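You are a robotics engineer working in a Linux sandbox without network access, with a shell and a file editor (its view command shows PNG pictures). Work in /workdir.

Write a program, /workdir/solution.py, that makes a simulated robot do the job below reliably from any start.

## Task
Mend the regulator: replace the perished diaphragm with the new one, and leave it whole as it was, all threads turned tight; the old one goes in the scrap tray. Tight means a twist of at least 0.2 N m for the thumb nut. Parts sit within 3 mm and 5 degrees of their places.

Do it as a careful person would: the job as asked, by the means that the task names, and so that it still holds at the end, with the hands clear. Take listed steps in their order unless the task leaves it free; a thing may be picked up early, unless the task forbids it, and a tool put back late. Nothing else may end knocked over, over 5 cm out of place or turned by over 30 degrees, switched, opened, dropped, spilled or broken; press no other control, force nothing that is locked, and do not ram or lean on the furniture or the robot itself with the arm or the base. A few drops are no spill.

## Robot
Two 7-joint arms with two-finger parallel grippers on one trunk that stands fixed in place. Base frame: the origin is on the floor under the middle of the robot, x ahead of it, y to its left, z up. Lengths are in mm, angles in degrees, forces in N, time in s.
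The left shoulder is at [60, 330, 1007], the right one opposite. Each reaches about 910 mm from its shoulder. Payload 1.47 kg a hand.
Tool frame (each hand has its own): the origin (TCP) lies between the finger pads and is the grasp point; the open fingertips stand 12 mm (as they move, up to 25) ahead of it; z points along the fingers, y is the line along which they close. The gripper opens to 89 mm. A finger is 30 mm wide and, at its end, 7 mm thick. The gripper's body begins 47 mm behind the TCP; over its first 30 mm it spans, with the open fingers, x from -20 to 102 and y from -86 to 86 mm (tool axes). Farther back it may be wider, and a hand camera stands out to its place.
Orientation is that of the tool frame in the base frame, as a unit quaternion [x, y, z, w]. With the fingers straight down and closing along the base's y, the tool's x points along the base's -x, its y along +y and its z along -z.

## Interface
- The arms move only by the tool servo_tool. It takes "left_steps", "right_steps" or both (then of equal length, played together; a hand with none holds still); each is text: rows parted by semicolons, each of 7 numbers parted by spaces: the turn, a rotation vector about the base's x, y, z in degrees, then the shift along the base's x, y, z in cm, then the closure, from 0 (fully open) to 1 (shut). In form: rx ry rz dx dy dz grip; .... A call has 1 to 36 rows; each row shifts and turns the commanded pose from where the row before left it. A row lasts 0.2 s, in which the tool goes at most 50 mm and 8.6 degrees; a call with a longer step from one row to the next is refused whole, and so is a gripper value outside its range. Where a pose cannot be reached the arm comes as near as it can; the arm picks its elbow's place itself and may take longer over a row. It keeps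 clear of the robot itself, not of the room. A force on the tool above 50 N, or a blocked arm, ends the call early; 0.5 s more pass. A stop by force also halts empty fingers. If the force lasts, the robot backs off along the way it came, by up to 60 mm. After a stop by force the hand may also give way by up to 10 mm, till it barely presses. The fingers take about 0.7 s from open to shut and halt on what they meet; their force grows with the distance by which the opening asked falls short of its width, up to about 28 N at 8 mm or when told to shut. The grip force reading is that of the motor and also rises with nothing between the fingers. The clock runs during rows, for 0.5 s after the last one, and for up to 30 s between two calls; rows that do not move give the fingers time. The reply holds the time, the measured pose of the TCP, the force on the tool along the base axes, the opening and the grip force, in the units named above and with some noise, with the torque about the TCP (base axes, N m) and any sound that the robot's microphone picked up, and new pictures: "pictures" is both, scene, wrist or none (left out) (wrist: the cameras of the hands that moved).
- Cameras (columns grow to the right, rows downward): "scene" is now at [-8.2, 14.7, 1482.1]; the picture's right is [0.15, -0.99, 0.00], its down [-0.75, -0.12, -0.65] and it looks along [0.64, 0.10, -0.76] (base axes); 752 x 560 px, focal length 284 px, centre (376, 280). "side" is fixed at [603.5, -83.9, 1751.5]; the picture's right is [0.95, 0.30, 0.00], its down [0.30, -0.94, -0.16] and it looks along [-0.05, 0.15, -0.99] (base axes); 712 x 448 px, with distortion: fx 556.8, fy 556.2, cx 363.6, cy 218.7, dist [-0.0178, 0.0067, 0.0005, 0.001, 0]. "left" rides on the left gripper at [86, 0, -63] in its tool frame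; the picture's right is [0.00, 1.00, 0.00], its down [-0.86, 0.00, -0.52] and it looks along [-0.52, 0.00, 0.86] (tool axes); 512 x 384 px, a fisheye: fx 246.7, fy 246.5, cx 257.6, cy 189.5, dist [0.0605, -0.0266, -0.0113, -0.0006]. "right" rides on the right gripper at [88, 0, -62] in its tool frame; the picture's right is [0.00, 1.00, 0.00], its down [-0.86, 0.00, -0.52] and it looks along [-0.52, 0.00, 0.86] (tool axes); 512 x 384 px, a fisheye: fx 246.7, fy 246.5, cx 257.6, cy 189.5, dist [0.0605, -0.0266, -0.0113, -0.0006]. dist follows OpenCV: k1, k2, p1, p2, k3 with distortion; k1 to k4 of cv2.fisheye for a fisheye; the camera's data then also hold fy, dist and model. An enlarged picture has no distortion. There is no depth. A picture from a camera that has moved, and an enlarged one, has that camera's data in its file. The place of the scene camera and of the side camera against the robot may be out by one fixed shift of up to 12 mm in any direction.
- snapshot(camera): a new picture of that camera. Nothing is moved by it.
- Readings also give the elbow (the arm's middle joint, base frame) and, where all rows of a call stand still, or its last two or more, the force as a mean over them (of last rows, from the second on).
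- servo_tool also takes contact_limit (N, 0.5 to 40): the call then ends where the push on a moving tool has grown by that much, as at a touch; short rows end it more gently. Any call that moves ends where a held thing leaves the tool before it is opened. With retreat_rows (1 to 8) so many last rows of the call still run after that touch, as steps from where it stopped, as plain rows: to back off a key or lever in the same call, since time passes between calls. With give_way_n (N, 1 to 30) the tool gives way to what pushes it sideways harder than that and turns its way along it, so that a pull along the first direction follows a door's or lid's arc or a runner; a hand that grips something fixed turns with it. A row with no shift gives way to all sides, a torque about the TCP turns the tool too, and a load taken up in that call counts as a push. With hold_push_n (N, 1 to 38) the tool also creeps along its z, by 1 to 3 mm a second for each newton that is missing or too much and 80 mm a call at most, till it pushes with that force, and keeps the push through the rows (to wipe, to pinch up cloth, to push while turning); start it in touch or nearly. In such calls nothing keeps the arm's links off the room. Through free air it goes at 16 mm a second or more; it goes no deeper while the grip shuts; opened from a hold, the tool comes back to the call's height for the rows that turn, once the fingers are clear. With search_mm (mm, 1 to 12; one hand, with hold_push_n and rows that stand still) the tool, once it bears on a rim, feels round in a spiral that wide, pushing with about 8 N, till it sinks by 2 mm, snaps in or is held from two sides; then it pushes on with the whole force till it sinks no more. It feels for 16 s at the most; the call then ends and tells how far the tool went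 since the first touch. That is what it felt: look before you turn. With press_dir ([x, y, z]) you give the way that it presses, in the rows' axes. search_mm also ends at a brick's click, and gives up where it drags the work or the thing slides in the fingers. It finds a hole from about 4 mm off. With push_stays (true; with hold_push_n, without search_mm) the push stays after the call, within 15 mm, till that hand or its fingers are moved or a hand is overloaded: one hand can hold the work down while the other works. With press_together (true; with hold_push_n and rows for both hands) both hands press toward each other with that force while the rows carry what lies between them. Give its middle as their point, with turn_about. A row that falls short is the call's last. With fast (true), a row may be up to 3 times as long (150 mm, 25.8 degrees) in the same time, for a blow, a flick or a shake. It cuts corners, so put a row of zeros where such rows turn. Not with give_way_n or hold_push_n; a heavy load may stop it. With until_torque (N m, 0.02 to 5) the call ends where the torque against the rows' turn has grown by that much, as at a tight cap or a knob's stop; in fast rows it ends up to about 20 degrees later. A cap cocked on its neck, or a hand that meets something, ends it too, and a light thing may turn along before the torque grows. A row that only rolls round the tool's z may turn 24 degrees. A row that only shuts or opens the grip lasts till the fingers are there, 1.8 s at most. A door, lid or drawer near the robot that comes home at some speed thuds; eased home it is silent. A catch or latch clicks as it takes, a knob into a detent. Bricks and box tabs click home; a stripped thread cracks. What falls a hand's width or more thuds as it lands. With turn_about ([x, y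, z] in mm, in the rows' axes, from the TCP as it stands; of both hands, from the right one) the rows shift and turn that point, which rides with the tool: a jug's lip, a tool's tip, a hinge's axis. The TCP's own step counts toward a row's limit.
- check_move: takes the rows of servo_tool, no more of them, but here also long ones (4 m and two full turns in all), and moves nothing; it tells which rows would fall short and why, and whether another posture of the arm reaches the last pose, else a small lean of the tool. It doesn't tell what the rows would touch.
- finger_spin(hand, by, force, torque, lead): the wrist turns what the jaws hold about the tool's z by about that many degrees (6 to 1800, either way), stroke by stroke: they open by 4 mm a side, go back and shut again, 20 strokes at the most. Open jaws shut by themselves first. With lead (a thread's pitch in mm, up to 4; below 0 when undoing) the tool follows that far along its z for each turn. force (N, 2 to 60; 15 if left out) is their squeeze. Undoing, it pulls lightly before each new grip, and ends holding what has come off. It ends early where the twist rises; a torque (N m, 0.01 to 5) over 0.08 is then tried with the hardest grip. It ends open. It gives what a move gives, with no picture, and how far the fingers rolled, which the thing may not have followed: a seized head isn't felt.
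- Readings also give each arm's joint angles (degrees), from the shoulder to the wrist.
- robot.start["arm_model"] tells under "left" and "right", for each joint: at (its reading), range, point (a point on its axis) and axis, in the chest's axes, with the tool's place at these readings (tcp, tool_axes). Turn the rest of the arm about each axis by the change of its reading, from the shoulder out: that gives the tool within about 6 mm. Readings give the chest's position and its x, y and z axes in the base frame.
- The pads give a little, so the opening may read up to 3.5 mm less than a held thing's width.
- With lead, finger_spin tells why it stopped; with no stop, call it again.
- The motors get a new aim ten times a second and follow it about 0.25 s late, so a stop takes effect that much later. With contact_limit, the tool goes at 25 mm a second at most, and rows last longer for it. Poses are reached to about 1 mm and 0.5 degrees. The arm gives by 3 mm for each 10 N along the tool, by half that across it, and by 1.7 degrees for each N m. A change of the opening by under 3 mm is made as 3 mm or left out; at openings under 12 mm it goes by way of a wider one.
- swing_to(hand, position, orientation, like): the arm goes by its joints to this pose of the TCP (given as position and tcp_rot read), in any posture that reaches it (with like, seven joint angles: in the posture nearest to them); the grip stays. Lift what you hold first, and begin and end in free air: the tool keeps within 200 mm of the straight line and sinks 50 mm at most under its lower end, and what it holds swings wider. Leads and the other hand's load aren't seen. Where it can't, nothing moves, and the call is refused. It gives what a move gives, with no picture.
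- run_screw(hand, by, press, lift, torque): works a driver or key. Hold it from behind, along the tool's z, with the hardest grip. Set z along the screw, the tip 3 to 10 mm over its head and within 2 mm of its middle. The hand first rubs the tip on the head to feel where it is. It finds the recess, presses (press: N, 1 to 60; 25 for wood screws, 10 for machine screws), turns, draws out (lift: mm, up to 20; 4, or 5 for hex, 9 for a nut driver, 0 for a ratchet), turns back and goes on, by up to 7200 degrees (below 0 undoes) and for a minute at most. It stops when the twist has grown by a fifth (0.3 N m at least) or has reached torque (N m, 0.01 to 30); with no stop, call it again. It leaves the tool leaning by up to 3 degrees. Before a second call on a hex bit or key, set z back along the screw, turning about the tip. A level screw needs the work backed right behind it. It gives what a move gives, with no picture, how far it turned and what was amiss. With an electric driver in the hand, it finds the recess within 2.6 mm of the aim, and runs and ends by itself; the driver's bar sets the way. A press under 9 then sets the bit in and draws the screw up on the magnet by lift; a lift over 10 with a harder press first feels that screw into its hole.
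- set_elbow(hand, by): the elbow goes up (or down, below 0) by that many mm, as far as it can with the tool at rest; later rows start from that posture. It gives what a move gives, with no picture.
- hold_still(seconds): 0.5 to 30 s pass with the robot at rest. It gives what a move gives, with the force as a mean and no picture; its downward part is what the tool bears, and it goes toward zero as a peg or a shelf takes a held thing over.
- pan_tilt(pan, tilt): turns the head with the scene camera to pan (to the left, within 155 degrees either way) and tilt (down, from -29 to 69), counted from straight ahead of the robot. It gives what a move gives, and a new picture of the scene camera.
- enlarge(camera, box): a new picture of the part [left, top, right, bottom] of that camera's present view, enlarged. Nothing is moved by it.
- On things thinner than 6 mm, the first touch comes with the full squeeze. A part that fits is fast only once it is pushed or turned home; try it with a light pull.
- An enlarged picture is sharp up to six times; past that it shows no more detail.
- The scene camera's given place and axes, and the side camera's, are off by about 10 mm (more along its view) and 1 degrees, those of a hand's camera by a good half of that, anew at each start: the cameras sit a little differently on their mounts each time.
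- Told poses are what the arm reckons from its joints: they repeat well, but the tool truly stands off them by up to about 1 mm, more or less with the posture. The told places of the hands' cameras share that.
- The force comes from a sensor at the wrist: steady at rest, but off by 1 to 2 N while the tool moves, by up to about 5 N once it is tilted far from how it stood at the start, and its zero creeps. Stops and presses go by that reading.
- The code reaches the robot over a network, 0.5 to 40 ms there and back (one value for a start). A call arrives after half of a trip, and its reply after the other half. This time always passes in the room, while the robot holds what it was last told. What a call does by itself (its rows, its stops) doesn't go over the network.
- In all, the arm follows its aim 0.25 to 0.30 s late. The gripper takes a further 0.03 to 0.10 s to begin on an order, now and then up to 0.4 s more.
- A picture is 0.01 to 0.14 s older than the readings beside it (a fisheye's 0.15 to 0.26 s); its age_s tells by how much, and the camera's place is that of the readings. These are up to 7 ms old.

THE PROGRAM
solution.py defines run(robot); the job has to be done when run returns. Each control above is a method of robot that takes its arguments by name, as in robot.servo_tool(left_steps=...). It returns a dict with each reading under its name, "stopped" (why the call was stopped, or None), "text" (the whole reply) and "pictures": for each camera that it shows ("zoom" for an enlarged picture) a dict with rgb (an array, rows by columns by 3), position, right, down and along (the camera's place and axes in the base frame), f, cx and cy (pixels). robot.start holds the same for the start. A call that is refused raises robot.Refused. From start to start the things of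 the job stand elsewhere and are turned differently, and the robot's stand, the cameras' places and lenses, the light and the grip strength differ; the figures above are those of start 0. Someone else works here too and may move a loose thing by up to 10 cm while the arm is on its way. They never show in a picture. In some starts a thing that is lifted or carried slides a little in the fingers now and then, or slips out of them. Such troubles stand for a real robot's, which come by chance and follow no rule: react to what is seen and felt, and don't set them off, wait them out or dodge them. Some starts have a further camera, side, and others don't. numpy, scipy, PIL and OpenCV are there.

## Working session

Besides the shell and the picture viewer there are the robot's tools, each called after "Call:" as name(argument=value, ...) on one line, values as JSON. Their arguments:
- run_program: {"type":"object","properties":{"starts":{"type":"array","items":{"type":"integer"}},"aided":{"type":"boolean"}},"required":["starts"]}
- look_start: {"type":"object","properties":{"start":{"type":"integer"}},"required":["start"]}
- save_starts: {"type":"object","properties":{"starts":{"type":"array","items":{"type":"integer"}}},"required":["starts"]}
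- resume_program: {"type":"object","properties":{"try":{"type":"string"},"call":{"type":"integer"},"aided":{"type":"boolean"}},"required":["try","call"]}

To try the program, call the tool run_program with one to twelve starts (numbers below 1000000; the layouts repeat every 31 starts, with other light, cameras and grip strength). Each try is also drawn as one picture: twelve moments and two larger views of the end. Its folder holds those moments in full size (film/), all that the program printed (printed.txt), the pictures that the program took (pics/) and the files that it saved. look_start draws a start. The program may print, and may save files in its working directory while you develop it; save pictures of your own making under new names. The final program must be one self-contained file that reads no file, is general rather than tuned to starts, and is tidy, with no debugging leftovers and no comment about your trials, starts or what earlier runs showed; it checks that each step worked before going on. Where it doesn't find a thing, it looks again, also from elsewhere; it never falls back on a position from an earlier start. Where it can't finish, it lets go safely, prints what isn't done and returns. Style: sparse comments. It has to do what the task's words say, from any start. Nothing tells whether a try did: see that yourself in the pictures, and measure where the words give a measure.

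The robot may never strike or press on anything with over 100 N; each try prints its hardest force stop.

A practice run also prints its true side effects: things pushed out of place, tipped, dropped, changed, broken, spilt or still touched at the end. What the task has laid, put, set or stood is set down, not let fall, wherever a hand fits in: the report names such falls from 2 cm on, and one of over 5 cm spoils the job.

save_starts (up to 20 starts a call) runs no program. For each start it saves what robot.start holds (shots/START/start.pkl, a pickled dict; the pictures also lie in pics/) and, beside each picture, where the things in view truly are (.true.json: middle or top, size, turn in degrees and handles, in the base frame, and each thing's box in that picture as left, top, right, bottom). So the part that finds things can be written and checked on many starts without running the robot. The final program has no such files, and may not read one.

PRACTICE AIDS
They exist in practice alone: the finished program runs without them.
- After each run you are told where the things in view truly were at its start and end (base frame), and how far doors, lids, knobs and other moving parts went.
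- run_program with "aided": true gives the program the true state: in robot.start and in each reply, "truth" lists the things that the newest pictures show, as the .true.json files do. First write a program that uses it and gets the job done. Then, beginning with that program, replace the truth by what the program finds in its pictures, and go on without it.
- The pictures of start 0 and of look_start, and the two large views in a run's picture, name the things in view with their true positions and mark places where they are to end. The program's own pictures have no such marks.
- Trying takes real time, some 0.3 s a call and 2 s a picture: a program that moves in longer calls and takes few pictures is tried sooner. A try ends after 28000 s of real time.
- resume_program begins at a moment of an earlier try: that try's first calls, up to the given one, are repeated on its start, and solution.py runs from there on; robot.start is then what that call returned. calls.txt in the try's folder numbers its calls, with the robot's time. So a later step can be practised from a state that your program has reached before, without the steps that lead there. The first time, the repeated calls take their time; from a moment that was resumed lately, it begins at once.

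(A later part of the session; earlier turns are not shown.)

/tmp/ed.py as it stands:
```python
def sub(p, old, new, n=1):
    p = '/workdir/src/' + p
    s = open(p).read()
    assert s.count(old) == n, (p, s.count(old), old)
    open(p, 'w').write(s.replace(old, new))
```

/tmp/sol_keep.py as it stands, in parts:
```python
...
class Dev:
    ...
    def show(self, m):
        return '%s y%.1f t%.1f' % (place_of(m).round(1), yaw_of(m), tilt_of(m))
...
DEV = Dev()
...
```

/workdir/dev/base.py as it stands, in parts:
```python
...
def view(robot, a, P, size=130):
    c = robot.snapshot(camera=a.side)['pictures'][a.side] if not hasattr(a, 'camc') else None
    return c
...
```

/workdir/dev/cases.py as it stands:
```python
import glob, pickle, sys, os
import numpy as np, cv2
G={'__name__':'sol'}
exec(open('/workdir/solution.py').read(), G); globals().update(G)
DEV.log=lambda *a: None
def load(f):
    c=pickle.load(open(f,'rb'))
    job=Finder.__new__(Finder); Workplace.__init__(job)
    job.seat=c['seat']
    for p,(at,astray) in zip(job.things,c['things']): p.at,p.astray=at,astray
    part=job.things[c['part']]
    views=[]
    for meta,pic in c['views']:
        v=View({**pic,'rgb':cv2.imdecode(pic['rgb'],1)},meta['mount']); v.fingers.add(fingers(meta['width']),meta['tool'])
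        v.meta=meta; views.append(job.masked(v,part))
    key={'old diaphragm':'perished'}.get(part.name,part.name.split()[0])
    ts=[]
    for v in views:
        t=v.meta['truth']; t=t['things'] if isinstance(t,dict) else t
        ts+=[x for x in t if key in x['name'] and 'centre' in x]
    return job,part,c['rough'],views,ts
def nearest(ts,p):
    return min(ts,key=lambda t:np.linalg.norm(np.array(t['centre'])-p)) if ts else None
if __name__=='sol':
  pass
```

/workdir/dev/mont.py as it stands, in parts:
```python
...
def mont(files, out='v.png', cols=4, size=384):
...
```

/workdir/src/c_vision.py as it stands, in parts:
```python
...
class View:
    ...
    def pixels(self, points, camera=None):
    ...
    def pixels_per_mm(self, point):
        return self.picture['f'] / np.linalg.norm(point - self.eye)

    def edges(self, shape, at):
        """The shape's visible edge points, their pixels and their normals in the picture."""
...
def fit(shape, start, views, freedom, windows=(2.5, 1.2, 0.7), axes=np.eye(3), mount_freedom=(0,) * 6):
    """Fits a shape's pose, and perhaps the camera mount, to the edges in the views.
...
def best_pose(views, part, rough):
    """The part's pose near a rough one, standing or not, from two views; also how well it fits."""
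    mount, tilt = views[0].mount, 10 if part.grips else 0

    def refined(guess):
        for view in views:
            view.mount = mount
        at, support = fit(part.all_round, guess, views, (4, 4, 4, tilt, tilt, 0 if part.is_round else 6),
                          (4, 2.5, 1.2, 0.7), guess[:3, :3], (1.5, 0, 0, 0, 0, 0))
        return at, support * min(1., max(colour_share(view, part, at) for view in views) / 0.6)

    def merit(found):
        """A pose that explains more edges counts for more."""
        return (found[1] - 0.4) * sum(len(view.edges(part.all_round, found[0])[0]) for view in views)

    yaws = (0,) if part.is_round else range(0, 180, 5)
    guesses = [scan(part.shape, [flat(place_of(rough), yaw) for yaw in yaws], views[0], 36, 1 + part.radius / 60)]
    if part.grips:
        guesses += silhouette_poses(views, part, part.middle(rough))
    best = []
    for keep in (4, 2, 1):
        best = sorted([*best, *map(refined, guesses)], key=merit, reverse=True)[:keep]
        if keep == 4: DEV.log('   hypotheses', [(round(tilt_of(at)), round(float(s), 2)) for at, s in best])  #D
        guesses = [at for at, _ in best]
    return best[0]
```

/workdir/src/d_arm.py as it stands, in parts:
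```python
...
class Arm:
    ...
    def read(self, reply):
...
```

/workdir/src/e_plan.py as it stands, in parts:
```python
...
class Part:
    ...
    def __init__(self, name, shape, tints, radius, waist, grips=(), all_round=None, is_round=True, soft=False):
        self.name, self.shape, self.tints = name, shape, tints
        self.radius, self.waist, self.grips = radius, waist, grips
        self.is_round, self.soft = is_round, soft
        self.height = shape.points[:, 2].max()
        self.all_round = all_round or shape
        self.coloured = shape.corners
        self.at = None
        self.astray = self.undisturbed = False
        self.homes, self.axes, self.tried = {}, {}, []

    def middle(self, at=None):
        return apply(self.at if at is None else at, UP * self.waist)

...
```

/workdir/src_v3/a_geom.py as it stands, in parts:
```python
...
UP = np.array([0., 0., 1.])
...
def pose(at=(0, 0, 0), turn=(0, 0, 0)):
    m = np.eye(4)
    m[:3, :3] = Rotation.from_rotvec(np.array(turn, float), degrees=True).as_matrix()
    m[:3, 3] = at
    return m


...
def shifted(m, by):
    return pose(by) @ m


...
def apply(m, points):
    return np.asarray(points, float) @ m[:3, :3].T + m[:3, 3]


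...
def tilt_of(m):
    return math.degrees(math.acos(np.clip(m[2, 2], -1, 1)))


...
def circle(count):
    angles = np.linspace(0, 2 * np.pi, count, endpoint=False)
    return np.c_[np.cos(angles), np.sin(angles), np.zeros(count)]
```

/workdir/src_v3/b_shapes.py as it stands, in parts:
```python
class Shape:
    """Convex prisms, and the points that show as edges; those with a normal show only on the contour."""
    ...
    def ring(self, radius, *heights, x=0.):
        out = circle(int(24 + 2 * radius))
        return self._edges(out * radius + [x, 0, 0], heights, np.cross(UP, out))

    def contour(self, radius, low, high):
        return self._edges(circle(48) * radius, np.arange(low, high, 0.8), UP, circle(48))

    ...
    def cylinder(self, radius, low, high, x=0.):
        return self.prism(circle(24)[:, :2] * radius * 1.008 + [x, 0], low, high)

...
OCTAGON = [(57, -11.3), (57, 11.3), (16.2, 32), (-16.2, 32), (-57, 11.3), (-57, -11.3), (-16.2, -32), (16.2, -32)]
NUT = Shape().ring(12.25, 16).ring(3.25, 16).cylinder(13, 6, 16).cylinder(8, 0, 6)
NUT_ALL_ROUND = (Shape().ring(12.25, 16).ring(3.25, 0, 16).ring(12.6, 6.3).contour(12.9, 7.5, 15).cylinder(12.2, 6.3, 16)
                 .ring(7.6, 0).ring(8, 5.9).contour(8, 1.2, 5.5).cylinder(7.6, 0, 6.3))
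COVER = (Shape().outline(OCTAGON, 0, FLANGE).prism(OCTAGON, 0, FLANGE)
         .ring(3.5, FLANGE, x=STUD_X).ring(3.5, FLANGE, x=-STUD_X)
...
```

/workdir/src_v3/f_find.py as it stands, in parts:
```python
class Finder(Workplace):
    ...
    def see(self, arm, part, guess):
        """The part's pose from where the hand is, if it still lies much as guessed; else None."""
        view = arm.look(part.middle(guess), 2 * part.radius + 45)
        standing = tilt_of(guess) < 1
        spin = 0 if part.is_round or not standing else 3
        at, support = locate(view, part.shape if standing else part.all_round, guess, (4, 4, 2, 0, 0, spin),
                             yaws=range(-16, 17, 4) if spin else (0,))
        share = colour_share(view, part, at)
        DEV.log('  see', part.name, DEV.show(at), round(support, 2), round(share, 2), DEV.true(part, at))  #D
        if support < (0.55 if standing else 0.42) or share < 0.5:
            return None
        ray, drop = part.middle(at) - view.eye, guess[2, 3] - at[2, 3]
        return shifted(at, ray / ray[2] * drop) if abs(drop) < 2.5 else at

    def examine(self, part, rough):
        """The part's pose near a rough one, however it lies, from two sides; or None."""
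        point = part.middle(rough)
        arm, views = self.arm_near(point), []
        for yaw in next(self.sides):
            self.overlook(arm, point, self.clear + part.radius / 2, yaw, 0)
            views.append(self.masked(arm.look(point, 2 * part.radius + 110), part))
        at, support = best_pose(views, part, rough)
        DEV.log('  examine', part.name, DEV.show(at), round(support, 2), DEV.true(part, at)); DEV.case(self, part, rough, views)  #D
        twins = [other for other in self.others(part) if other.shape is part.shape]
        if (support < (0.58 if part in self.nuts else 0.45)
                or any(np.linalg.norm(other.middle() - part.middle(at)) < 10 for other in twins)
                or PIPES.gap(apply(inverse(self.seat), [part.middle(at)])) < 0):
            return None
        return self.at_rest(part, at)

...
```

```bash
cd /workdir; W=165 dev/lg 025_start34 217 650 | grep -v "reply: stopped in row.*force"
```

```text
  492 #221     reply: stopped in row 7 (left hand): the held thing left the tool; the commanded pose is now the measured one
  492 #221 TROUBLE the thumb nut slipped out of the fingers
  504 #229   examine thumb nut [584.3  82.4 755. ] y-180.0 t176.8 0.59 | err [ 0.4  0.  -1. ] ty -105.0 tilt 180
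  514 #231 pick thumb nut left [575.2  83.5 770.5] y178 lean 51 roll 3 ((26), F, (239.58311520436357))
  520 #233   see thumb nut [584.1  83.2 756.5] y103.1 t176.8 0.61 1.0 | err [0.2 0.7 0.5] ty -105.0 tilt 180
  528 #238     reply: stopped in row 5 (left hand): the held thing left the tool; the commanded pose is now the measured one
  528 #238 TROUBLE the thumb nut slipped out of the fingers
  543 #246   examine thumb nut [586.7 165.2 734.4] y-0.0 t1.5 0.66 | err [ 0.8 -1.6 -5.6] ty -69.0 tilt 180
  543 #246 pick thumb nut left [586.8 165.5 767.5] y89 lean -0 roll 0 ((26), T, (0.02999389738301602))
  553 #248   see thumb nut [587.4 165.4 734.3] y89.4 t0.0 0.79 0.89 | err [ 1.4 -1.6 -5.7] ty -69.0 tilt 180
  562 #254   in hand thumb nut [-0.78 -1.3  31.11] tilt [ 0.2 -0. ] yaw 0.0 w25.9 0.58 [-0.2 -1.8  1.2] | err [ 0.9 -1.1 -6.3] ty -69.0 tilt 180
  570 #260 lower thumb nut [-0.  -0.3 -4.7] [654.5  72.1 833.6] y89.4 t0.5 w25.9 f[0.1, -0.5, -0.2] tq[0.01, -0.06, -0.03]
  580 #262 TROUBLE the nut is no longer between the fingers
  593 #269   examine thumb nut [652.6  65.9 820.1] y-111.7 t133.8 0.49 | err [-1.  -2.8 -1.4] ty 159.0 tilt 180
  613 #280   examine thumb nut [657.4  73.6 804.5] y51.6 t5.9 0.63 | err [ 2.   0.2 -3.5] ty 159.0 tilt 180
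  613 #280 pick thumb nut left [658.3  74.4 832.4] y89 lean -0 roll 0 (26, True, 0)
  620 #282   see thumb nut [656.3  72.8 801.8] y89.4 t0.0 0.85 0.97 | err [ 0.3 -1.2 -6.2] ty 159.0 tilt 180
  629 #287 free after 1 [655.6  73.5 833. ] y134.4 t0.3 w24.8 f[-2.0, 2.0, 1.0] tq[0.02, -0.01, -0.04]
  634 #290   in hand thumb nut [-0.79 -1.1  27.4 ] tilt [0. 0.] yaw 0.0 w24.8 0.48 [-0.8 -1.1 -0.5] | err [ 0.9  1.  -2.4] ty -161.0 tilt 180
  634 #290 TROUBLE the thumb nut has shifted between the fingers
  647 #297 set down thumb nut [560.8 188.9 765.3] y90.0 t0.2 w24.8 f[-0.5, 0.3, 0.6] tq[-0.03, -0.07, -0.03] True -2.2
  650 #300   see thumb nut [561.9 187.6 734. ] y89.4 t0.0 0.79 0.92 | err [ 0.9 -1.4 -6. ] ty -161.0 tilt 180
  655 #303 pick thumb nut left [561.9 187.6 765.9] y89 lean -0 roll 0 ((26), F, (20.442085185613855))
  658 #305   see thumb nut [561.8 188.4 733.5] y89.4 t0.0 0.78 0.86 | err [ 0.8 -0.6 -6.5] ty -161.0 tilt 180
  672 #312 set down thumb nut [550.9 124.1 765.5] y90.0 t0.2 w24.8 f[0.0, 0.5, 0.3] tq[-0.08, -0.03, -0.03] True -6.0
  674 #315   see thumb nut [552.  123.9 734. ] y89.4 t0.0 0.81 0.92 | err [ 1.  -1.1 -6. ] ty -161.0 tilt 180
  679 #318 pick thumb nut left [552.  123.9 765.9] y89 lean -0 roll 0 ((26), F, (20.460890288678407))
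  683 #320   see thumb nut [551.8 124.5 733.5] y89.4 t0.0 0.79 0.92 | err [ 0.8 -0.5 -6.5] ty -161.0 tilt 180
  696 #327 set down thumb nut [560.9 208.5 766.1] y90.2 t0.1 w24.8 f[0.0, 0.5, 0.2] tq[-0.09, -0.05, -0.02] True -5.4
  699 #330   see thumb nut [561.8 208.8 734.2] y89.4 t0.0 0.82 0.92 | err [ 0.8 -1.2 -5.8] ty -161.0 tilt 180
  704 #333 pick thumb nut left [561.8 208.8 766.1] y89 lean -0 roll 0 ((26), F, (19.62271791375128))
  708 #335   see thumb nut [561.6 209.7 732.9] y89.4 t0.0 0.77 0.88 | err [ 0.6 -0.3 -7.1] ty -161.0 tilt 180
  722 #342 set down thumb nut [555.8 149.  766.1] y89.9 t0.2 w24.8 f[0.2, 0.4, 0.3] tq[-0.08, 0.0, -0.03] True -5.4
  724 #345   see thumb nut [557.1 149.  734.5] y89.4 t0.0 0.76 0.89 | err [ 1.1 -1.  -5.5] ty -162.0 tilt 180
  729 #348 pick thumb nut left [557.1 149.  766.4] y89 lean -0 roll 0 ((26), F, (18.588243460348572))
  733 #350   see thumb nut [556.9 149.8 733.5] y89.4 t0.0 0.82 0.89 | err [ 0.9 -0.2 -6.5] ty -162.0 tilt 180
  747 #357 set down thumb nut [556.1 229.2 770. ] y60.0 t0.1 w24.8 f[-0.2, 0.4, -0.2] tq[-0.06, -0.07, -0.04] True -1.5
  749 #360   see thumb nut [556.1 227.2 736.1] y89.4 t0.0 0.65 0.86 | err [-0.9 -2.8 -3.9] ty 168.0 tilt 180
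  754 #363 pick thumb nut left [556.1 227.2 768. ] y59 lean -0 roll 0 ((26), F, (15.529993897383017))
  757 #365   see thumb nut [557.6 228.8 733.7] y89.4 t0.0 0.81 0.89 | err [ 0.6 -1.2 -6.3] ty 168.0 tilt 180
  771 #372 set down thumb nut [555.7 164.4 767.8] y90.2 t0.2 w24.8 f[0.0, 0.3, -0.1] tq[-0.06, -0.04, -0.05] True -3.7
  773 #375   see thumb nut [556.5 165.3 734.2] y89.4 t0.0 0.78 0.91 | err [ 0.5 -0.7 -5.8] ty -162.0 tilt 180
  773 #375 TROUBLE the thumb nut cannot be got hold of
  780 #380 pick thumb nut left [556.5 165.3 766.1] y89 lean -0 roll 0 ((26), F, (19.824308778886866))
  784 #382   see thumb nut [556.5 165.5 733.1] y89.4 t0.0 0.83 0.89 | err [ 0.5 -0.5 -6.9] ty -162.0 tilt 180
  797 #389 set down thumb nut [550.6  99.6 765.9] y89.8 t0.3 w24.8 f[0.1, 0.5, 0.5] tq[-0.11, -0.05, -0.04] True -5.6
  800 #392   see thumb nut [551.8 100.4 734.2] y89.4 t0.0 0.79 0.91 | err [ 0.8 -0.6 -5.8] ty -162.0 tilt 180
  804 #395 pick thumb nut left [551.8 100.4 766.1] y89 lean -0 roll 0 ((26), F, (19.5631901452552))
  808 #397   see thumb nut [551.8 100.8 733.7] y89.4 t0.0 0.78 0.9 | err [ 0.8 -0.2 -6.3] ty -162.0 tilt 180
  822 #404 set down thumb nut [560.8 189.7 766.2] y89.8 t0.2 w24.8 f[-0.3, 0.2, 0.0] tq[-0.03, -0.06, -0.04] True -5.3
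  824 #407   see thumb nut [562.1 189.6 734.2] y89.4 t0.0 0.76 0.86 | err [ 1.1 -1.4 -5.8] ty -163.0 tilt 179
  829 #410 pick thumb nut left [562.1 189.6 766.1] y89 lean -0 roll 0 ((26), F, (19.447805165174437))
  833 #412   see thumb nut [562.  189.9 733.5] y89.4 t0.0 0.77 0.88 | err [ 1.  -1.1 -6.5] ty -163.0 tilt 179
  846 #419 set down thumb nut [550.5 123.9 766. ] y89.8 t0.1 w24.8 f[-0.1, 0.2, 0.2] tq[-0.05, -0.05, -0.03] True -5.5
  849 #422   see thumb nut [551.9 123.9 734. ] y89.4 t0.0 0.74 0.89 | err [ 0.9 -1.1 -6. ] ty -162.0 tilt 180
  854 #425 pick thumb nut left [551.9 123.9 765.9] y89 lean -0 roll 0 ((26), F, (20.25872795363552))
  857 #427   see thumb nut [551.6 124.4 733.7] y89.4 t0.0 0.79 0.92 | err [ 0.6 -0.6 -6.3] ty -162.0 tilt 180
  871 #434 set down thumb nut [560.8 208.8 767.9] y90.0 t0.3 w24.8 f[-0.1, 0.5, 0.1] tq[-0.04, -0.06, -0.04] True -3.6
  873 #437   see thumb nut [561.7 208.3 734.1] y89.4 t0.0 0.81 0.89 | err [ 0.7 -0.7 -5.9] ty -162.0 tilt 180
  878 #440 pick thumb nut left [561.7 208.3 766. ] y89 lean -0 roll 0 ((26), F, (19.83834029513941))
  882 #442   see thumb nut [561.8 208.8 733.4] y89.4 t0.0 0.79 0.89 | err [ 0.8 -0.2 -6.6] ty -162.0 tilt 180
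  895 #449 set down thumb nut [555.5 148.8 765.9] y89.8 t0.0 w24.8 f[-0.2, 0.6, 0.3] tq[-0.09, -0.05, -0.04] True -5.6
  898 #452   see thumb nut [556.6 148.4 734. ] y89.4 t0.0 0.76 0.88 | err [ 0.6 -0.6 -6. ] ty -163.0 tilt 180
  898 #452 TROUBLE the thumb nut cannot be got hold of
  906 #457 pick thumb nut left [556.6 148.4 765.9] y89 lean -0 roll 0 ((26), F, (20.434851654450036))
  910 #459   see thumb nut [556.9 148.8 733.3] y89.4 t0.0 0.81 0.92 | err [ 0.9 -0.2 -6.7] ty -163.0 tilt 180
  924 #466 set down thumb nut [555.7 229.4 766. ] y60.0 t0.2 w24.8 f[-0.3, 0.6, 0.5] tq[-0.08, -0.07, -0.03] True -5.5
  926 #469   see thumb nut [556.6 228.8 734.8] y89.4 t0.0 0.78 0.86 | err [ 0.6 -1.2 -5.2] ty 168.0 tilt 180
  931 #472 pick thumb nut left [556.6 228.8 766.7] y59 lean -0 roll 0 ((26), F, (18.622843670736025))
  934 #474   see thumb nut [557.5 229.4 733.6] y89.4 t0.0 0.79 0.86 | err [ 1.5 -0.6 -6.4] ty 168.0 tilt 180
  948 #481 set down thumb nut [555.5 164.4 766.6] y90.3 t0.0 w24.8 f[-0.4, 0.1, 0.6] tq[-0.01, -0.08, -0.04] True -4.9
  951 #484   see thumb nut [556.3 164.4 734. ] y89.4 t0.0 0.77 0.89 | err [ 0.3 -1.6 -6. ] ty -162.0 tilt 180
  955 #487 pick thumb nut left [556.3 164.4 765.9] y89 lean -0 roll 0 ((26), F, (20.249065995762926))
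  959 #489   see thumb nut [556.5 165.4 733.8] y89.4 t0.0 0.78 0.89 | err [ 0.5 -0.6 -6.2] ty -162.0 tilt 180
  973 #496 set down thumb nut [550.6  99.1 766.3] y89.8 t0.2 w24.8 f[0.2, 0.1, 0.4] tq[-0.04, -0.05, -0.05] True -5.2
  975 #499   see thumb nut [551.5  98.8 734.2] y89.4 t0.0 0.79 0.9 | err [ 0.5 -1.2 -5.8] ty -162.0 tilt 180
  980 #502 pick thumb nut left [551.5  98.8 766.1] y89 lean -0 roll 0 ((26), F, (19.678796768484922))
  984 #504   see thumb nut [551.9  99.3 733.7] y89.4 t0.0 0.81 0.89 | err [ 0.9 -0.7 -6.3] ty -162.0 tilt 180
  998 #511 set down thumb nut [560.8 188.8 765.7] y89.8 t0.1 w24.8 f[-0.5, 0.4, 0.7] tq[-0.05, -0.1, -0.04] True -5.8
 1001 #514   see thumb nut [561.7 188.1 734.1] y89.4 t0.0 0.82 0.9 | err [ 0.7 -0.9 -5.9] ty -163.0 tilt 180
 1006 #517 pick thumb nut left [561.7 188.1 766. ] y89 lean -0 roll 0 ((26), F, (20.209659062209035))
 1010 #519   see thumb nut [561.7 188.8 733.6] y89.4 t0.0 0.79 0.92 | err [ 0.7 -0.2 -6.4] ty -163.0 tilt 180
 1015 #523     reply: stopped in row 5 (left hand): the held thing left the tool; the commanded pose is now the measured one
 1015 #523 TROUBLE the thumb nut slipped out of the fingers
 1029 #532   examine thumb nut [563.9 187.2 759. ] y-25.6 t162.1 0.58 | err [-1.1 -0.4  3.4] ty -163.0 tilt 180
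 1052 #542   examine thumb nut [563.  189.4 755.6] y180.0 t176.1 0.58 | err [-0.1 -0.1 -0.4] ty -163.0 tilt 180
 1065 #546   examine thumb nut [550.4 -16.1 740. ] y0.0 t2.0 0.0 | err [ 0.6 -0.4  0. ] ty -61.0 tilt 0
 1076 #552   examine thumb nut [563.2 189.3 755.5] y26.0 t176.5 0.62 | err [-0.  -0.2 -0.4] ty -163.0 tilt 180
 1089 #554 pick thumb nut left [557.2 179.1 769.6] y-121 lean 57 roll 0 ((26), F, (222.77561091856455))
 1097 #556   see thumb nut [563.4 191.1 754.1] y59.5 t176.5 0.66 1.0 | err [ 0.2  1.7 -1.9] ty -163.0 tilt 180
 1114 #563 set down thumb nut [550.7  97.  769.8] y90.0 t20.0 w25.2 f[-0.2, 0.1, 0.2] tq[-0.04, -0.05, -0.06] True -0.1
 1129 #572   examine thumb nut [553.4 104.6 751.7] y86.0 t86.4 0.57 | err [-0.  -0.5  0.2] ty -1.0 tilt 90
 1151 #582   examine thumb nut [553.8 104.3 752.5] y-92.6 t90.6 0.72 | err [-0.  -0.7  0.4] ty -1.0 tilt 90
 1162 #584 pick thumb nut left [554.4 127.6 770.7] y88 lean 51 roll 0 ((26), F, (73.19428234844749))
 1167 #586   see thumb nut [554.6 103.4 752.6] y-91.6 t90.6 0.82 1.0 | err [ 0.8 -1.6  0.6] ty -1.0 tilt 90
 1182 #593 set down thumb nut [543.5  41.1 769. ] y60.2 t24.8 w25.9 f[-0.4, -0.1, 0.8] tq[-0.02, -0.04, -0.06] True -0.7
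 1197 #602   examine thumb nut [549.6  51.1 739.9] y0.0 t1.2 0.88 | err [-0.3 -0.  -0.1] ty -63.0 tilt 0
 1197 #602 pick thumb nut left [549.8  51.  767.5] y119 lean -0 roll 0 ((26), T, (1.470006444126444))
 1206 #604   see thumb nut [551.3  51.6 739.9] y89.4 t0.0 1.0 1.0 | err [ 1.3  0.6 -0.1] ty -63.0 tilt 0
 1215 #610   in hand thumb nut [-0.   -1.24 28.29] tilt [-0.  -0.1] yaw 0.0 w24.8 1.0 [ 0.4 -1.5  0.4] | err [ 1.2 -0.3 -0.6] ty -91.0 tilt 0
 1223 #616 lower thumb nut [ 0.4 -0.2  6. ] [655.   73.  841.5] y89.7 t0.2 w24.8 f[-0.3, -0.2, 0.5] tq[-0.02, -0.11, -0.04]
 1331 #641     reply: stopped in row 10 (left hand): the torque grew by the amount asked; the commanded pose is now the measured one
 1331 #641 run down after 24 [654.9  73.5 835.9] y114.2 t0.2 w24.8 f[0.1, 0.1, 1.1] tq[-0.03, -0.06, -0.18]
 1336 #643     reply: stopped in row 5 (left hand): the torque grew by the amount asked; the commanded pose is now the measured one
 1336 #643 tight 0.33 [655.   73.5 834.8] y102.8 t0.1 w24.8 f[-0.7, 0.4, 0.5] tq[0.0, -0.17, -0.28] stopped in row 5 (left hand): the torque grew by t
 1339 #646   see thumb nut [656.   73.3 807.3] y89.4 t0.0 1.0 1.0 | err [ 1.  -0.7 -0.7] ty -112.0 tilt 0
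 1339 #646 == fitting the second nut
 1339 #646 pick thumb nut right [551.2 -15.9 767.5] y-106 lean -0 roll 0 ((26), T, (0.7799938973830175))
```

```bash
cd /workdir && cat dev/c4.py; cat dev/c3.py; ls runs/025_start34/case*
```

```text
exec(open('/workdir/dev/cases.py').read())
sys.path.insert(0,'dev'); from mont import mont
def draw(v,part,at,size=60):
    im=v.rgb[...,::-1].copy(); k=3
    c=v.pixels(part.middle(at)); h=int(size/2*v.pixels_per_mm(part.middle(at)))
    im=cv2.resize(im,None,fx=k,fy=k,interpolation=cv2.INTER_CUBIC)
    _,px,_=v.edges(part.all_round,at)
    for p in px: cv2.circle(im,tuple(((p+.5)*k).astype(int)),3,(0,0,255),-1)
    x,y=(c*k).astype(int); h*=k
    return im[max(y-h,0):y+h,max(x-h,0):x+h]
if len(sys.argv)>1:
  ims=[]
  for n in sys.argv[1:]:
    job,part,rough,views,ts=load(glob.glob('runs/'+n.replace(':','/case_')+'.pkl')[0])
    vis=[t for t in ts if all(v.shows(v.pixels(np.array(t['centre'])),70) for v in views)]
    t=nearest(vis,part.middle(rough)); print(t)
    rough=flat(np.array(t['centre'])-UP*part.height/2)
    for g in silhouette_poses(views,part,part.middle(rough))[:2]:
        at,s=fit(part.all_round,g,views,(4,4,4,10,10,0),(4,2.5,1.2,.7),g[:3,:3],(1.5,0,0,0,0,0))
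        print(DEV.show(g),DEV.show(at),s)
        ims+=[draw(v,part,m,part.radius*3.5) for m in (g,at) for v in views]
  mont(ims,cols=4,size=330)
exec(open('/workdir/dev/cases.py').read())
import time
rng=np.random.default_rng(0)
def hyp(views, part, rough):
    out=[]
    DEV.log=lambda *a: out.append(a)
    at,s=best_pose(views,part,rough)
    return at,s,out
files=sorted(glob.glob('runs/%s*/case_*'%sys.argv[1]))
for f in files:
    job,part,rough,views,ts=load(f)
    if sys.argv[2] not in part.name: continue
    vis=[t for t in ts if all(v.shows(v.pixels(np.array(t['centre'])),70) for v in views)]
    t=nearest(vis,part.middle(rough))
    if t is None and len(sys.argv)<4: continue
    if t is not None and 'nut' in part.name and '018' in f:
        rough=flat(np.array(t['centre'])-UP*part.height/2+rng.normal(0,1,3)*[5,5,3])
    t0=time.time(); at,s,out=hyp(views,part,rough)
    c=apply(at,UP*part.height/2)
    print(f[5:].replace('start','').replace('case_','')[:-4],'%.2f t%.0f'%(s,tilt_of(at)),t and ('true',t['tilt'],t['centre'],(c-t['centre']).round(1)),out[0][1], '%.1fs'%(time.time()-t0))
runs/025_start34/case_044.pkl
runs/025_start34/case_054.pkl
runs/025_start34/case_229.pkl
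runs/025_start34/case_246.pkl
runs/025_start34/case_269.pkl
runs/025_start34/case_280.pkl
runs/025_start34/case_532.pkl
runs/025_start34/case_542.pkl
runs/025_start34/case_546.pkl
runs/025_start34/case_552.pkl
runs/025_start34/case_572.pkl
runs/025_start34/case_582.pkl
runs/025_start34/case_602.pkl
```

```bash
cd /workdir && cat > dev/c6.py <<'EOF'
exec(open('/workdir/dev/cases.py').read())
sys.path.insert(0,'dev'); from mont import mont
def draw(v,part,at,size=60,dots=True):
    im=v.rgb[...,::-1].copy(); k=3
    c=v.pixels(part.middle(at)); h=int(size/2*v.pixels_per_mm(part.middle(at)))
    im=cv2.resize(im,None,fx=k,fy=k,interpolation=cv2.INTER_CUBIC)
    _,px,_=v.edges(part.all_round,at)
    if dots:
        for p in px: cv2.circle(im,tuple(((p+.5)*k).astype(int)),2,(0,0,255),-1)
    x,y=(c*k).astype(int); h*=k
    return im[max(y-h,0):y+h,max(x-h,0):x+h]
ims=[]
for n in sys.argv[1:]:
    job,part,rough,views,ts=load(glob.glob('runs/'+n.replace(':','/case_')+'.pkl')[0])
    t=nearest(ts,part.middle(rough)); print(t['centre'],t['tilt'])
    if t['tilt']>170: g=pose(np.array(t['centre'])+UP*part.height/2,(180,0,0))
    else: g=best_pose(views,part,rough)[0]
    at,s=fit(part.all_round,g,views,(4,4,4,10,10,0),(4,2.5,1.2,.7),g[:3,:3],(1.5,0,0,0,0,0))
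    print(DEV.show(g),DEV.show(at),s)
    ims+=[draw(v,part,at,part.radius*3,d) for v in views for d in (0,1)]
mont(ims,cols=4,size=380)
EOF
python3 dev/c6.py 025_start34:229 025_start34:246 025_start34:572
```

```text
[584.0, 82.0, 748.0] 180
[584.  82. 756.] y0.0 t180.0 [584.3  82.4 755.1] y0.0 t176.5 0.5879396984924623
[586.0, 167.0, 748.0] 180
[586. 167. 756.] y0.0 t180.0 [587.1 166.5 755.9] y-0.0 t176.3 0.550251256281407
[554.0, 113.0, 752.0] 90
[553.4 104.6 751.7] y86.0 t86.4 [553.3 104.6 751.6] y86.0 t86.3 0.5759162303664922
```

View /workdir/v.png

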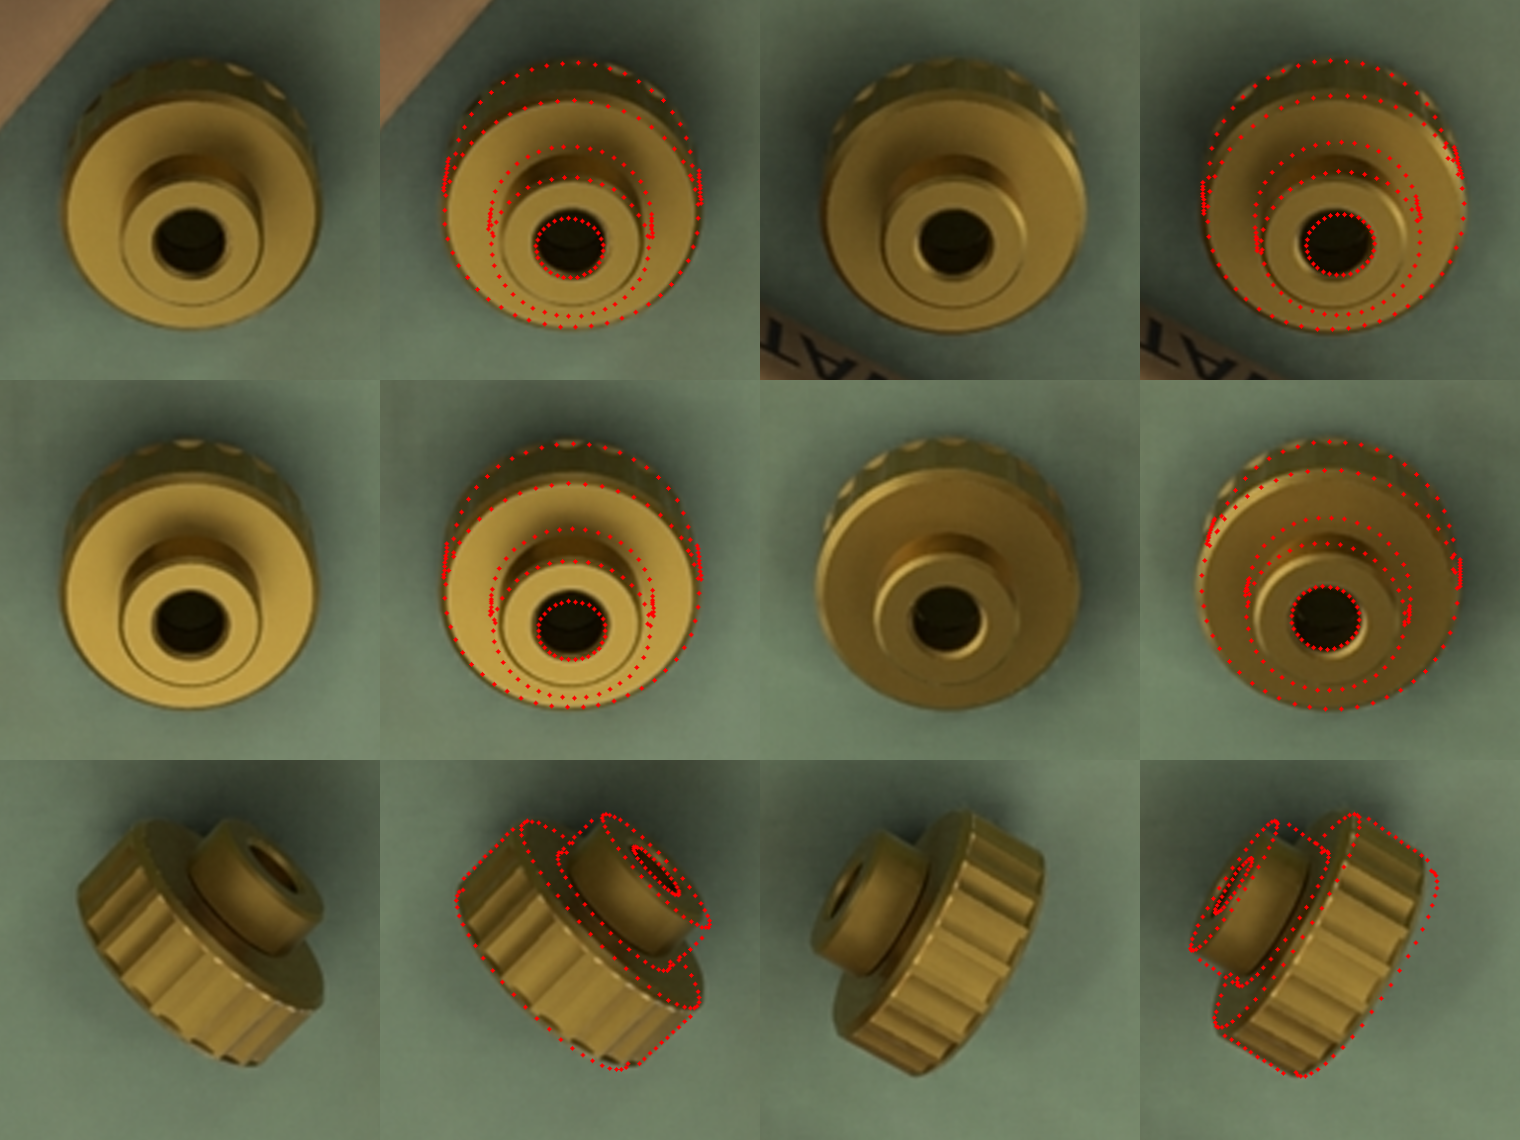

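```bash
cd /workdir && cat > /tmp/t.py <<'EOF'
exec(open('/workdir/dev/cases.py').read())
def model(p):
    r0,rb,zb,rc,rs,zs,rh,rt=p
    return (Shape().ring(rt, 16).ring(3.25, 0, 16).ring(rs, zs).contour(rh, 7.5, 15).cylinder(12.2, 6.3, 16)
            .ring(r0, 0).ring(rb, zb).contour(rc, 1.2, 5.5).cylinder(min(r0,rb)-.05, 0, 6.3))
p=[6.4,6.9,5.9,6.9,12.3,6.1,12.8,12.25]
cases=[]
for f in sorted(glob.glob('runs/02[015]_*/case_*')+glob.glob('runs/024_*/case_*')):
    job,part,rough,views,ts=load(f)
    if 'nut' not in part.name: continue
    part.all_round=model(p)
    at,s=best_pose(views,part,rough)
    t=nearest(ts,part.middle(at))
    c=apply(at,UP*8)
    ok=t and np.linalg.norm(c-t['centre'])<3.5 and abs(tilt_of(at)-t['tilt'])<12
    print(f[5:],'%.2f t%.0f'%(s,tilt_of(at)),t and (t['tilt'],(c-t['centre']).round(1)),'OK' if ok else '')
    if ok and tilt_of(at)>20: cases.append((views,at,views[0].mount))
def score(p):
    m=model(p); out=[]
    for views,at,mount in cases:
        for v in views: v.mount=mount
        out.append(fit(m,at,views,(4,4,4,10,10,0),(1.2,.7),at[:3,:3],(1.5,0,0,0,0,0))[1])
    return np.mean(out)
best=score(p); print(len(cases),best)
for step in (.3,.15):
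    for i in range(len(p)):
        for d in (step,-step):
            while True:
                q=list(p); q[i]+=d; s=score(q)
                if s>best+.001: p,best=q,s
                else: break
    print(np.round(p,2),best)
EOF
time python3 /tmp/t.py
```

```text
020_start2/case_316.pkl 0.83 t91 (90, array([-1. ,  1. , -0.2])) OK
020_start2/case_327.pkl 0.87 t90 (90, array([-0.7,  0.6, -0.3])) OK
020_start2/case_331.pkl 0.00 t6 (0, array([ 61.8,  18. , -67. ])) 
020_start2/case_346.pkl 0.81 t90 (90, array([-0.7,  0.7, -0.4])) OK
020_start2/case_357.pkl 0.82 t91 (90, array([-1. ,  1. , -0.2])) OK
020_start2/case_368.pkl 0.86 t90 (90, array([-0.9,  0.6, -0.6])) OK
020_start2/case_372.pkl 0.00 t1 (0, array([ 61.7,  19.6, -67.2])) 
020_start2/case_387.pkl 0.81 t90 (90, array([-0.6,  0.5, -0.4])) OK
020_start2/case_398.pkl 0.84 t91 (90, array([-0.9,  0.7, -0.2])) OK
020_start2/case_409.pkl 0.85 t90 (90, array([-0.8,  0.7, -0.4])) OK
020_start2/case_413.pkl 0.00 t1 (0, array([ 61.2,  22.9, -67.8])) 
020_start2/case_428.pkl 0.81 t90 (90, array([-0.8,  0.8, -0.2])) OK
020_start2/case_439.pkl 0.82 t91 (90, array([-1.1,  1. , -0.2])) OK
020_start2/case_450.pkl 0.86 t90 (90, array([-0.8,  0.8, -0.1])) OK
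020_start2/case_454.pkl 0.00 t16 (0, array([ 62.7, -17.9, -65.2])) 
020_start2/case_469.pkl 0.82 t90 (90, array([-0.9,  0.8, -0.2])) OK
020_start2/case_480.pkl 0.83 t91 (90, array([-1. ,  0.6, -0.6])) OK
020_start2/case_491.pkl 0.86 t90 (90, array([-0.7,  0.7, -0.6])) OK
020_start2/case_495.pkl 0.00 t10 (0, array([ 62.1,  18.6, -66.2])) 
020_start2/case_510.pkl 0.82 t90 (90, array([-0.8,  0.6, -0.4])) OK
020_start2/case_521.pkl 0.82 t91 (90, array([-0.7,  0.6,  0.5])) OK
020_start2/case_532.pkl 0.86 t90 (90, array([-1. ,  0.5, -0.4])) OK
020_start2/case_536.pkl 0.00 t22 (0, array([ 62.6, -22.1, -63.5])) 
020_start2/case_551.pkl 0.82 t90 (90, array([-0.8,  0.7, -0.4])) OK
021_start5/case_234.pkl 0.51 t143 (90, array([-84. , -99.5,  32.2])) 
021_start5/case_243.pkl 0.77 t89 (90, array([0.7, 0.5, 0.5])) OK
021_start5/case_263.pkl 0.80 t5 (0, array([-0.1,  2. ,  0.2])) OK
024_start37/case_093.pkl 0.00 t12 (0, array([26.6, 61.9, 35.5])) 
024_start37/case_099.pkl 0.75 t90 (90, array([ 0.4,  1.4, -1.2])) OK
024_start37/case_119.pkl 0.77 t3 (0, array([ 1. ,  1.8, -0.9])) OK
025_start0/case_148.pkl 0.83 t4 (0, array([-0.8, -0. ,  0. ])) OK
025_start0/case_255.pkl 0.79 t178 (180, array([-0.6, -0.7, -1.1])) OK
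025_start0/case_275.pkl 0.79 t90 (90, array([-0.5, -1.3,  0.6])) OK
025_start0/case_290.pkl 0.74 t89 (90, array([-0.4, -1.4,  0.4])) OK
025_start0/case_300.pkl 0.78 t90 (90, array([-0.8, -1.5, -0.1])) OK
025_start0/case_317.pkl 0.83 t45 (44, array([-0.7, -0.9,  0. ])) OK
025_start0/case_337.pkl 0.83 t4 (0, array([-0.4, -2.1,  0.2])) OK
025_start0/case_352.pkl 0.81 t2 (0, array([ 0.4, -0.9, -0.1])) OK
025_start0/case_412.pkl 0.78 t1 (0, array([-1. , -0.5, -0.5])) OK
025_start32/case_278.pkl 0.83 t1 (0, array([ 0.8,  1.1, -0.1])) OK
025_start34/case_229.pkl 0.81 t179 (180, array([ 0.5, -0. , -0.8])) OK
025_start34/case_246.pkl 0.79 t177 (180, array([ 0.8, -1.3, -0.1])) OK
025_start34/case_269.pkl 0.51 t129 (180, array([-0.6, -3.3, -1.1])) 
025_start34/case_280.pkl 0.60 t4 (180, array([ 2.1,  0.4, -3.6])) 
025_start34/case_532.pkl 0.84 t179 (180, array([ 0.1, -0.2, -0.3])) OK
025_start34/case_542.pkl 0.82 t179 (180, array([-0.3, -0.2, -0.6])) OK
025_start34/case_546.pkl 0.00 t2 (0, array([ 0.6, -0.3,  0. ])) OK
025_start34/case_552.pkl 0.79 t178 (180, array([-0.3, -0.2, -0.5])) OK
025_start34/case_572.pkl 0.75 t90 (90, array([ 0.2, -0.9,  0.4])) OK
025_start34/case_582.pkl 0.81 t92 (90, array([-0. , -0.8,  0.4])) OK
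025_start34/case_602.pkl 0.80 t2 (0, array([-0.3,  0.1, -0.1])) OK
025_start35/case_147.pkl 0.74 t6 (0, array([ 0.2, -0.2, -0.5])) OK
025_start35/case_337.pkl 0.71 t10 (0, array([-0.2, -0.3, -0.8])) OK
025_start39/case_240.pkl 0.79 t179 (180, array([ 0.9,  0.1, -1.2])) OK
025_start39/case_267.pkl 0.76 t177 (180, array([ 0.6, -0.1, -1.4])) OK
025_start39/case_291.pkl 0.92 t89 (90, array([ 1.2, -0.4, -0.8])) OK
025_start39/case_312.pkl 0.88 t46 (45, array([ 0.7,  0.5, -0.6])) OK
36 0.8140833482855007
[ 6.4   6.3   5.9   6.6  12.6   6.1  12.8  12.25] 0.8329408608846707
[ 6.55  6.3   5.9   6.6  12.6   6.1  12.8  12.25] 0.8367125117362416
real	4m16.366s
user	4m29.673s
sys	0m7.644s
```

```bash
cd /workdir && cat > /tmp/e6.py <<'EOF'
exec(open('/tmp/ed.py').read())
sub('b_shapes.py', '''.cylinder(13, 6, 16).cylinder(8, 0, 6)
NUT_ALL_ROUND = (Shape().ring(12.25, 16).ring(3.25, 0, 16).ring(12.6, 6.3).contour(12.9, 7.5, 15).cylinder(12.2, 6.3, 16)
                 .ring(7.6, 0).ring(8, 5.9).contour(8, 1.2, 5.5).cylinder(7.6, 0, 6.3))
''', '''.cylinder(13, 6, 16).cylinder(6.7, 0, 6)
NUT_ALL_ROUND = (Shape().ring(12.25, 16).ring(12.55, 6.1).contour(12.8, 7.5, 15).cylinder(12.2, 6.3, 16)
                 .ring(3.25, 0, 16).ring(6.5, 0, 5.9).contour(6.6, 1.2, 5.5).cylinder(6.3, 0, 6.3))
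''')
sub('c_vision.py', '''        guesses = [at for at, _ in best]
    return best[0]''', '''        guesses = [at for at, _ in best]
        if keep == 4 and part.grips:
            guesses += [at @ pose(UP * 2 * part.disc, (180, 0, 0)) for at in guesses]
    return best[0]''')
sub('e_plan.py', '''        self.height = shape.points[:, 2].max()
''', '''        self.height = shape.points[:, 2].max()
        self.disc = max(shape.corners, key=lambda corners: corners[:, 0].max())[:, 2].mean()
''')
sub('f_find.py', '''        if support < (0.55 if standing else 0.42) or share < 0.5:
            return None
        ray, drop = part.middle(at) - view.eye, guess[2, 3] - at[2, 3]
        return shifted(at, ray / ray[2] * drop) if abs(drop) < 2.5 else at
''', '''        ray, drop = part.middle(at) - view.eye, guess[2, 3] - at[2, 3]
        if support < (0.55 if standing else 0.42) or share < 0.5 or abs(drop) > (3.5 if standing else 6):
            return None
        return shifted(at, ray / ray[2] * drop)
''')
sub('f_find.py', "(0.58 if part in self.nuts else 0.45)", "(0.62 if part in self.nuts else 0.45)")
EOF
python3 /tmp/e6.py && ./build.sh dev && cat > dev/c7.py <<'EOF'
exec(open('/workdir/dev/cases.py').read())
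import time
for f in sorted(sum([glob.glob('runs/%s*/case_*'%a) for a in sys.argv[2:]],[])):
    job,part,rough,views,ts=load(f)
    if not any(k in part.name for k in sys.argv[1].split(',')): continue
    t0=time.time(); at,s=best_pose(views,part,rough)
    t=nearest(ts,part.middle(at)); c=apply(at,UP*part.height/2)
    ok=t and np.linalg.norm(c-t['centre'])<4 and abs(tilt_of(at)-t['tilt'])<12
    print(f[5:-4],part.name,'%.2f t%.0f'%(s,tilt_of(at)),t and (t['tilt'],(c-t['centre']).round(1).tolist()),'OK' if ok else '----','%.1fs'%(time.time()-t0),flush=True)
EOF
(python3 dev/c7.py nut,cover 025_start3[459] > /tmp/a.txt &  python3 dev/c7.py nut,cover 025_start0 024_start0 021_start5 > /tmp/b.txt; wait); cat /tmp/a.txt /tmp/b.txt; grep -h " see " runs/02[45]*/log.txt | grep -v "t[1-9][0-9.]* " | sed 's/.* see //' | awk -F'err' '{n=split($1,a," "); s=a[n-2]; gsub(/[\[\]]/," ",$2); split($2,e," "); k=a[1]; if (s>0.55) {c[k]++; if (e[3]>mx[k]) mx[k]=e[3]; if (e[3]<mn[k]) mn[k]=e[3]; if (!(k in ms) || s<ms[k]) ms[k]=s}} END {for (k in c) print k, c[k], mn[k], mx[k], ms[k]}'
```

```text
1533 solution.py
025_start34/case_229 thumb nut 0.88 t179 (180, [0.5, 0.0, -1.4]) OK 6.1s
025_start34/case_246 thumb nut 0.84 t177 (180, [1.0, -1.3, -0.3]) OK 4.5s
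025_start34/case_269 thumb nut 0.79 t180 (180, [-0.2, -0.9, -0.8]) OK 4.0s
025_start34/case_280 thumb nut 0.70 t177 (180, [0.3, -0.4, -0.7]) OK 5.0s
025_start34/case_532 thumb nut 0.90 t179 (180, [0.1, -0.2, -0.9]) OK 5.9s
025_start34/case_542 thumb nut 0.82 t177 (180, [-0.2, -0.2, -0.7]) OK 6.3s
025_start34/case_546 thumb nut 0.00 t2 (0, [0.6, -0.4, 0.0]) OK 1.2s
025_start34/case_552 thumb nut 0.87 t178 (180, [-0.2, -0.2, -0.8]) OK 6.2s
025_start34/case_572 thumb nut 0.77 t90 (90, [0.1, -0.9, 0.5]) OK 7.5s
025_start34/case_582 thumb nut 0.83 t91 (90, [-0.1, -0.8, 0.3]) OK 5.7s
025_start34/case_602 thumb nut 0.91 t1 (0, [-0.2, -0.3, -0.1]) OK 5.5s
025_start35/case_147 thumb nut 0.82 t1 (0, [0.2, 0.4, -0.3]) OK 6.4s
025_start35/case_214 cover 0.85 t0 (0, [1.1, 0.0, -0.1]) OK 10.1s
025_start35/case_229 cover 0.86 t0 (0, [0.2, 0.3, -0.1]) OK 8.0s
025_start35/case_240 cover 0.80 t0 (0, [0.8, 1.0, 0.7]) OK 7.2s
025_start35/case_255 cover 0.86 t0 (0, [0.7, 0.8, -0.2]) OK 7.1s
025_start35/case_337 thumb nut 0.74 t3 (0, [0.9, 1.0, -0.6]) OK 4.0s
025_start39/case_240 thumb nut 0.81 t178 (180, [1.1, 0.1, -1.8]) OK 3.7s
025_start39/case_267 thumb nut 0.86 t177 (180, [0.6, -0.0, -1.7]) OK 3.7s
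025_start39/case_291 thumb nut 0.92 t90 (90, [1.2, -0.4, -0.7]) OK 3.9s
025_start39/case_312 thumb nut 0.90 t46 (45, [0.7, 0.6, -0.6]) OK 3.9s
021_start5/case_234 thumb nut 0.52 t134 (90, [-82.8, -102.4, 29.8]) ---- 5.0s
021_start5/case_243 thumb nut 0.78 t89 (90, [0.7, 0.5, 0.4]) OK 4.2s
021_start5/case_263 thumb nut 0.90 t2 (0, [-0.1, 0.9, 0.4]) OK 6.1s
024_start0/case_162 cover 0.90 t20 (20, [-0.6, -0.2, -1.0]) OK 9.2s
025_start0/case_148 thumb nut 0.86 t3 (0, [-0.9, -0.1, -0.0]) OK 4.8s
025_start0/case_218 cover 0.80 t0 (0, [-0.9, -1.1, -0.2]) OK 9.9s
025_start0/case_255 thumb nut 0.83 t179 (180, [-0.6, -0.9, -1.2]) OK 6.2s
025_start0/case_275 thumb nut 0.85 t89 (90, [-0.5, -1.3, 0.4]) OK 5.9s
025_start0/case_290 thumb nut 0.74 t89 (90, [-0.4, -1.3, 0.4]) OK 6.7s
025_start0/case_300 thumb nut 0.84 t90 (90, [-0.7, -1.4, -0.1]) OK 6.2s
025_start0/case_317 thumb nut 0.88 t45 (44, [-0.7, -0.9, 0.0]) OK 4.6s
025_start0/case_337 thumb nut 0.86 t3 (0, [-0.4, -2.0, 0.2]) OK 5.1s
025_start0/case_352 thumb nut 0.84 t2 (0, [0.2, -0.9, -0.2]) OK 5.3s
025_start0/case_412 thumb nut 0.88 t3 (0, [-1.1, 0.0, -0.5]) OK 4.3s
scrap 19 -1.4  0.69
new 42 -1.1 1.5 0.83
thumb 234 -7.1 0.7 0.65
old 46 -1.7 0.5 0.87
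cover 82 -1.5 0.4 0.7
```

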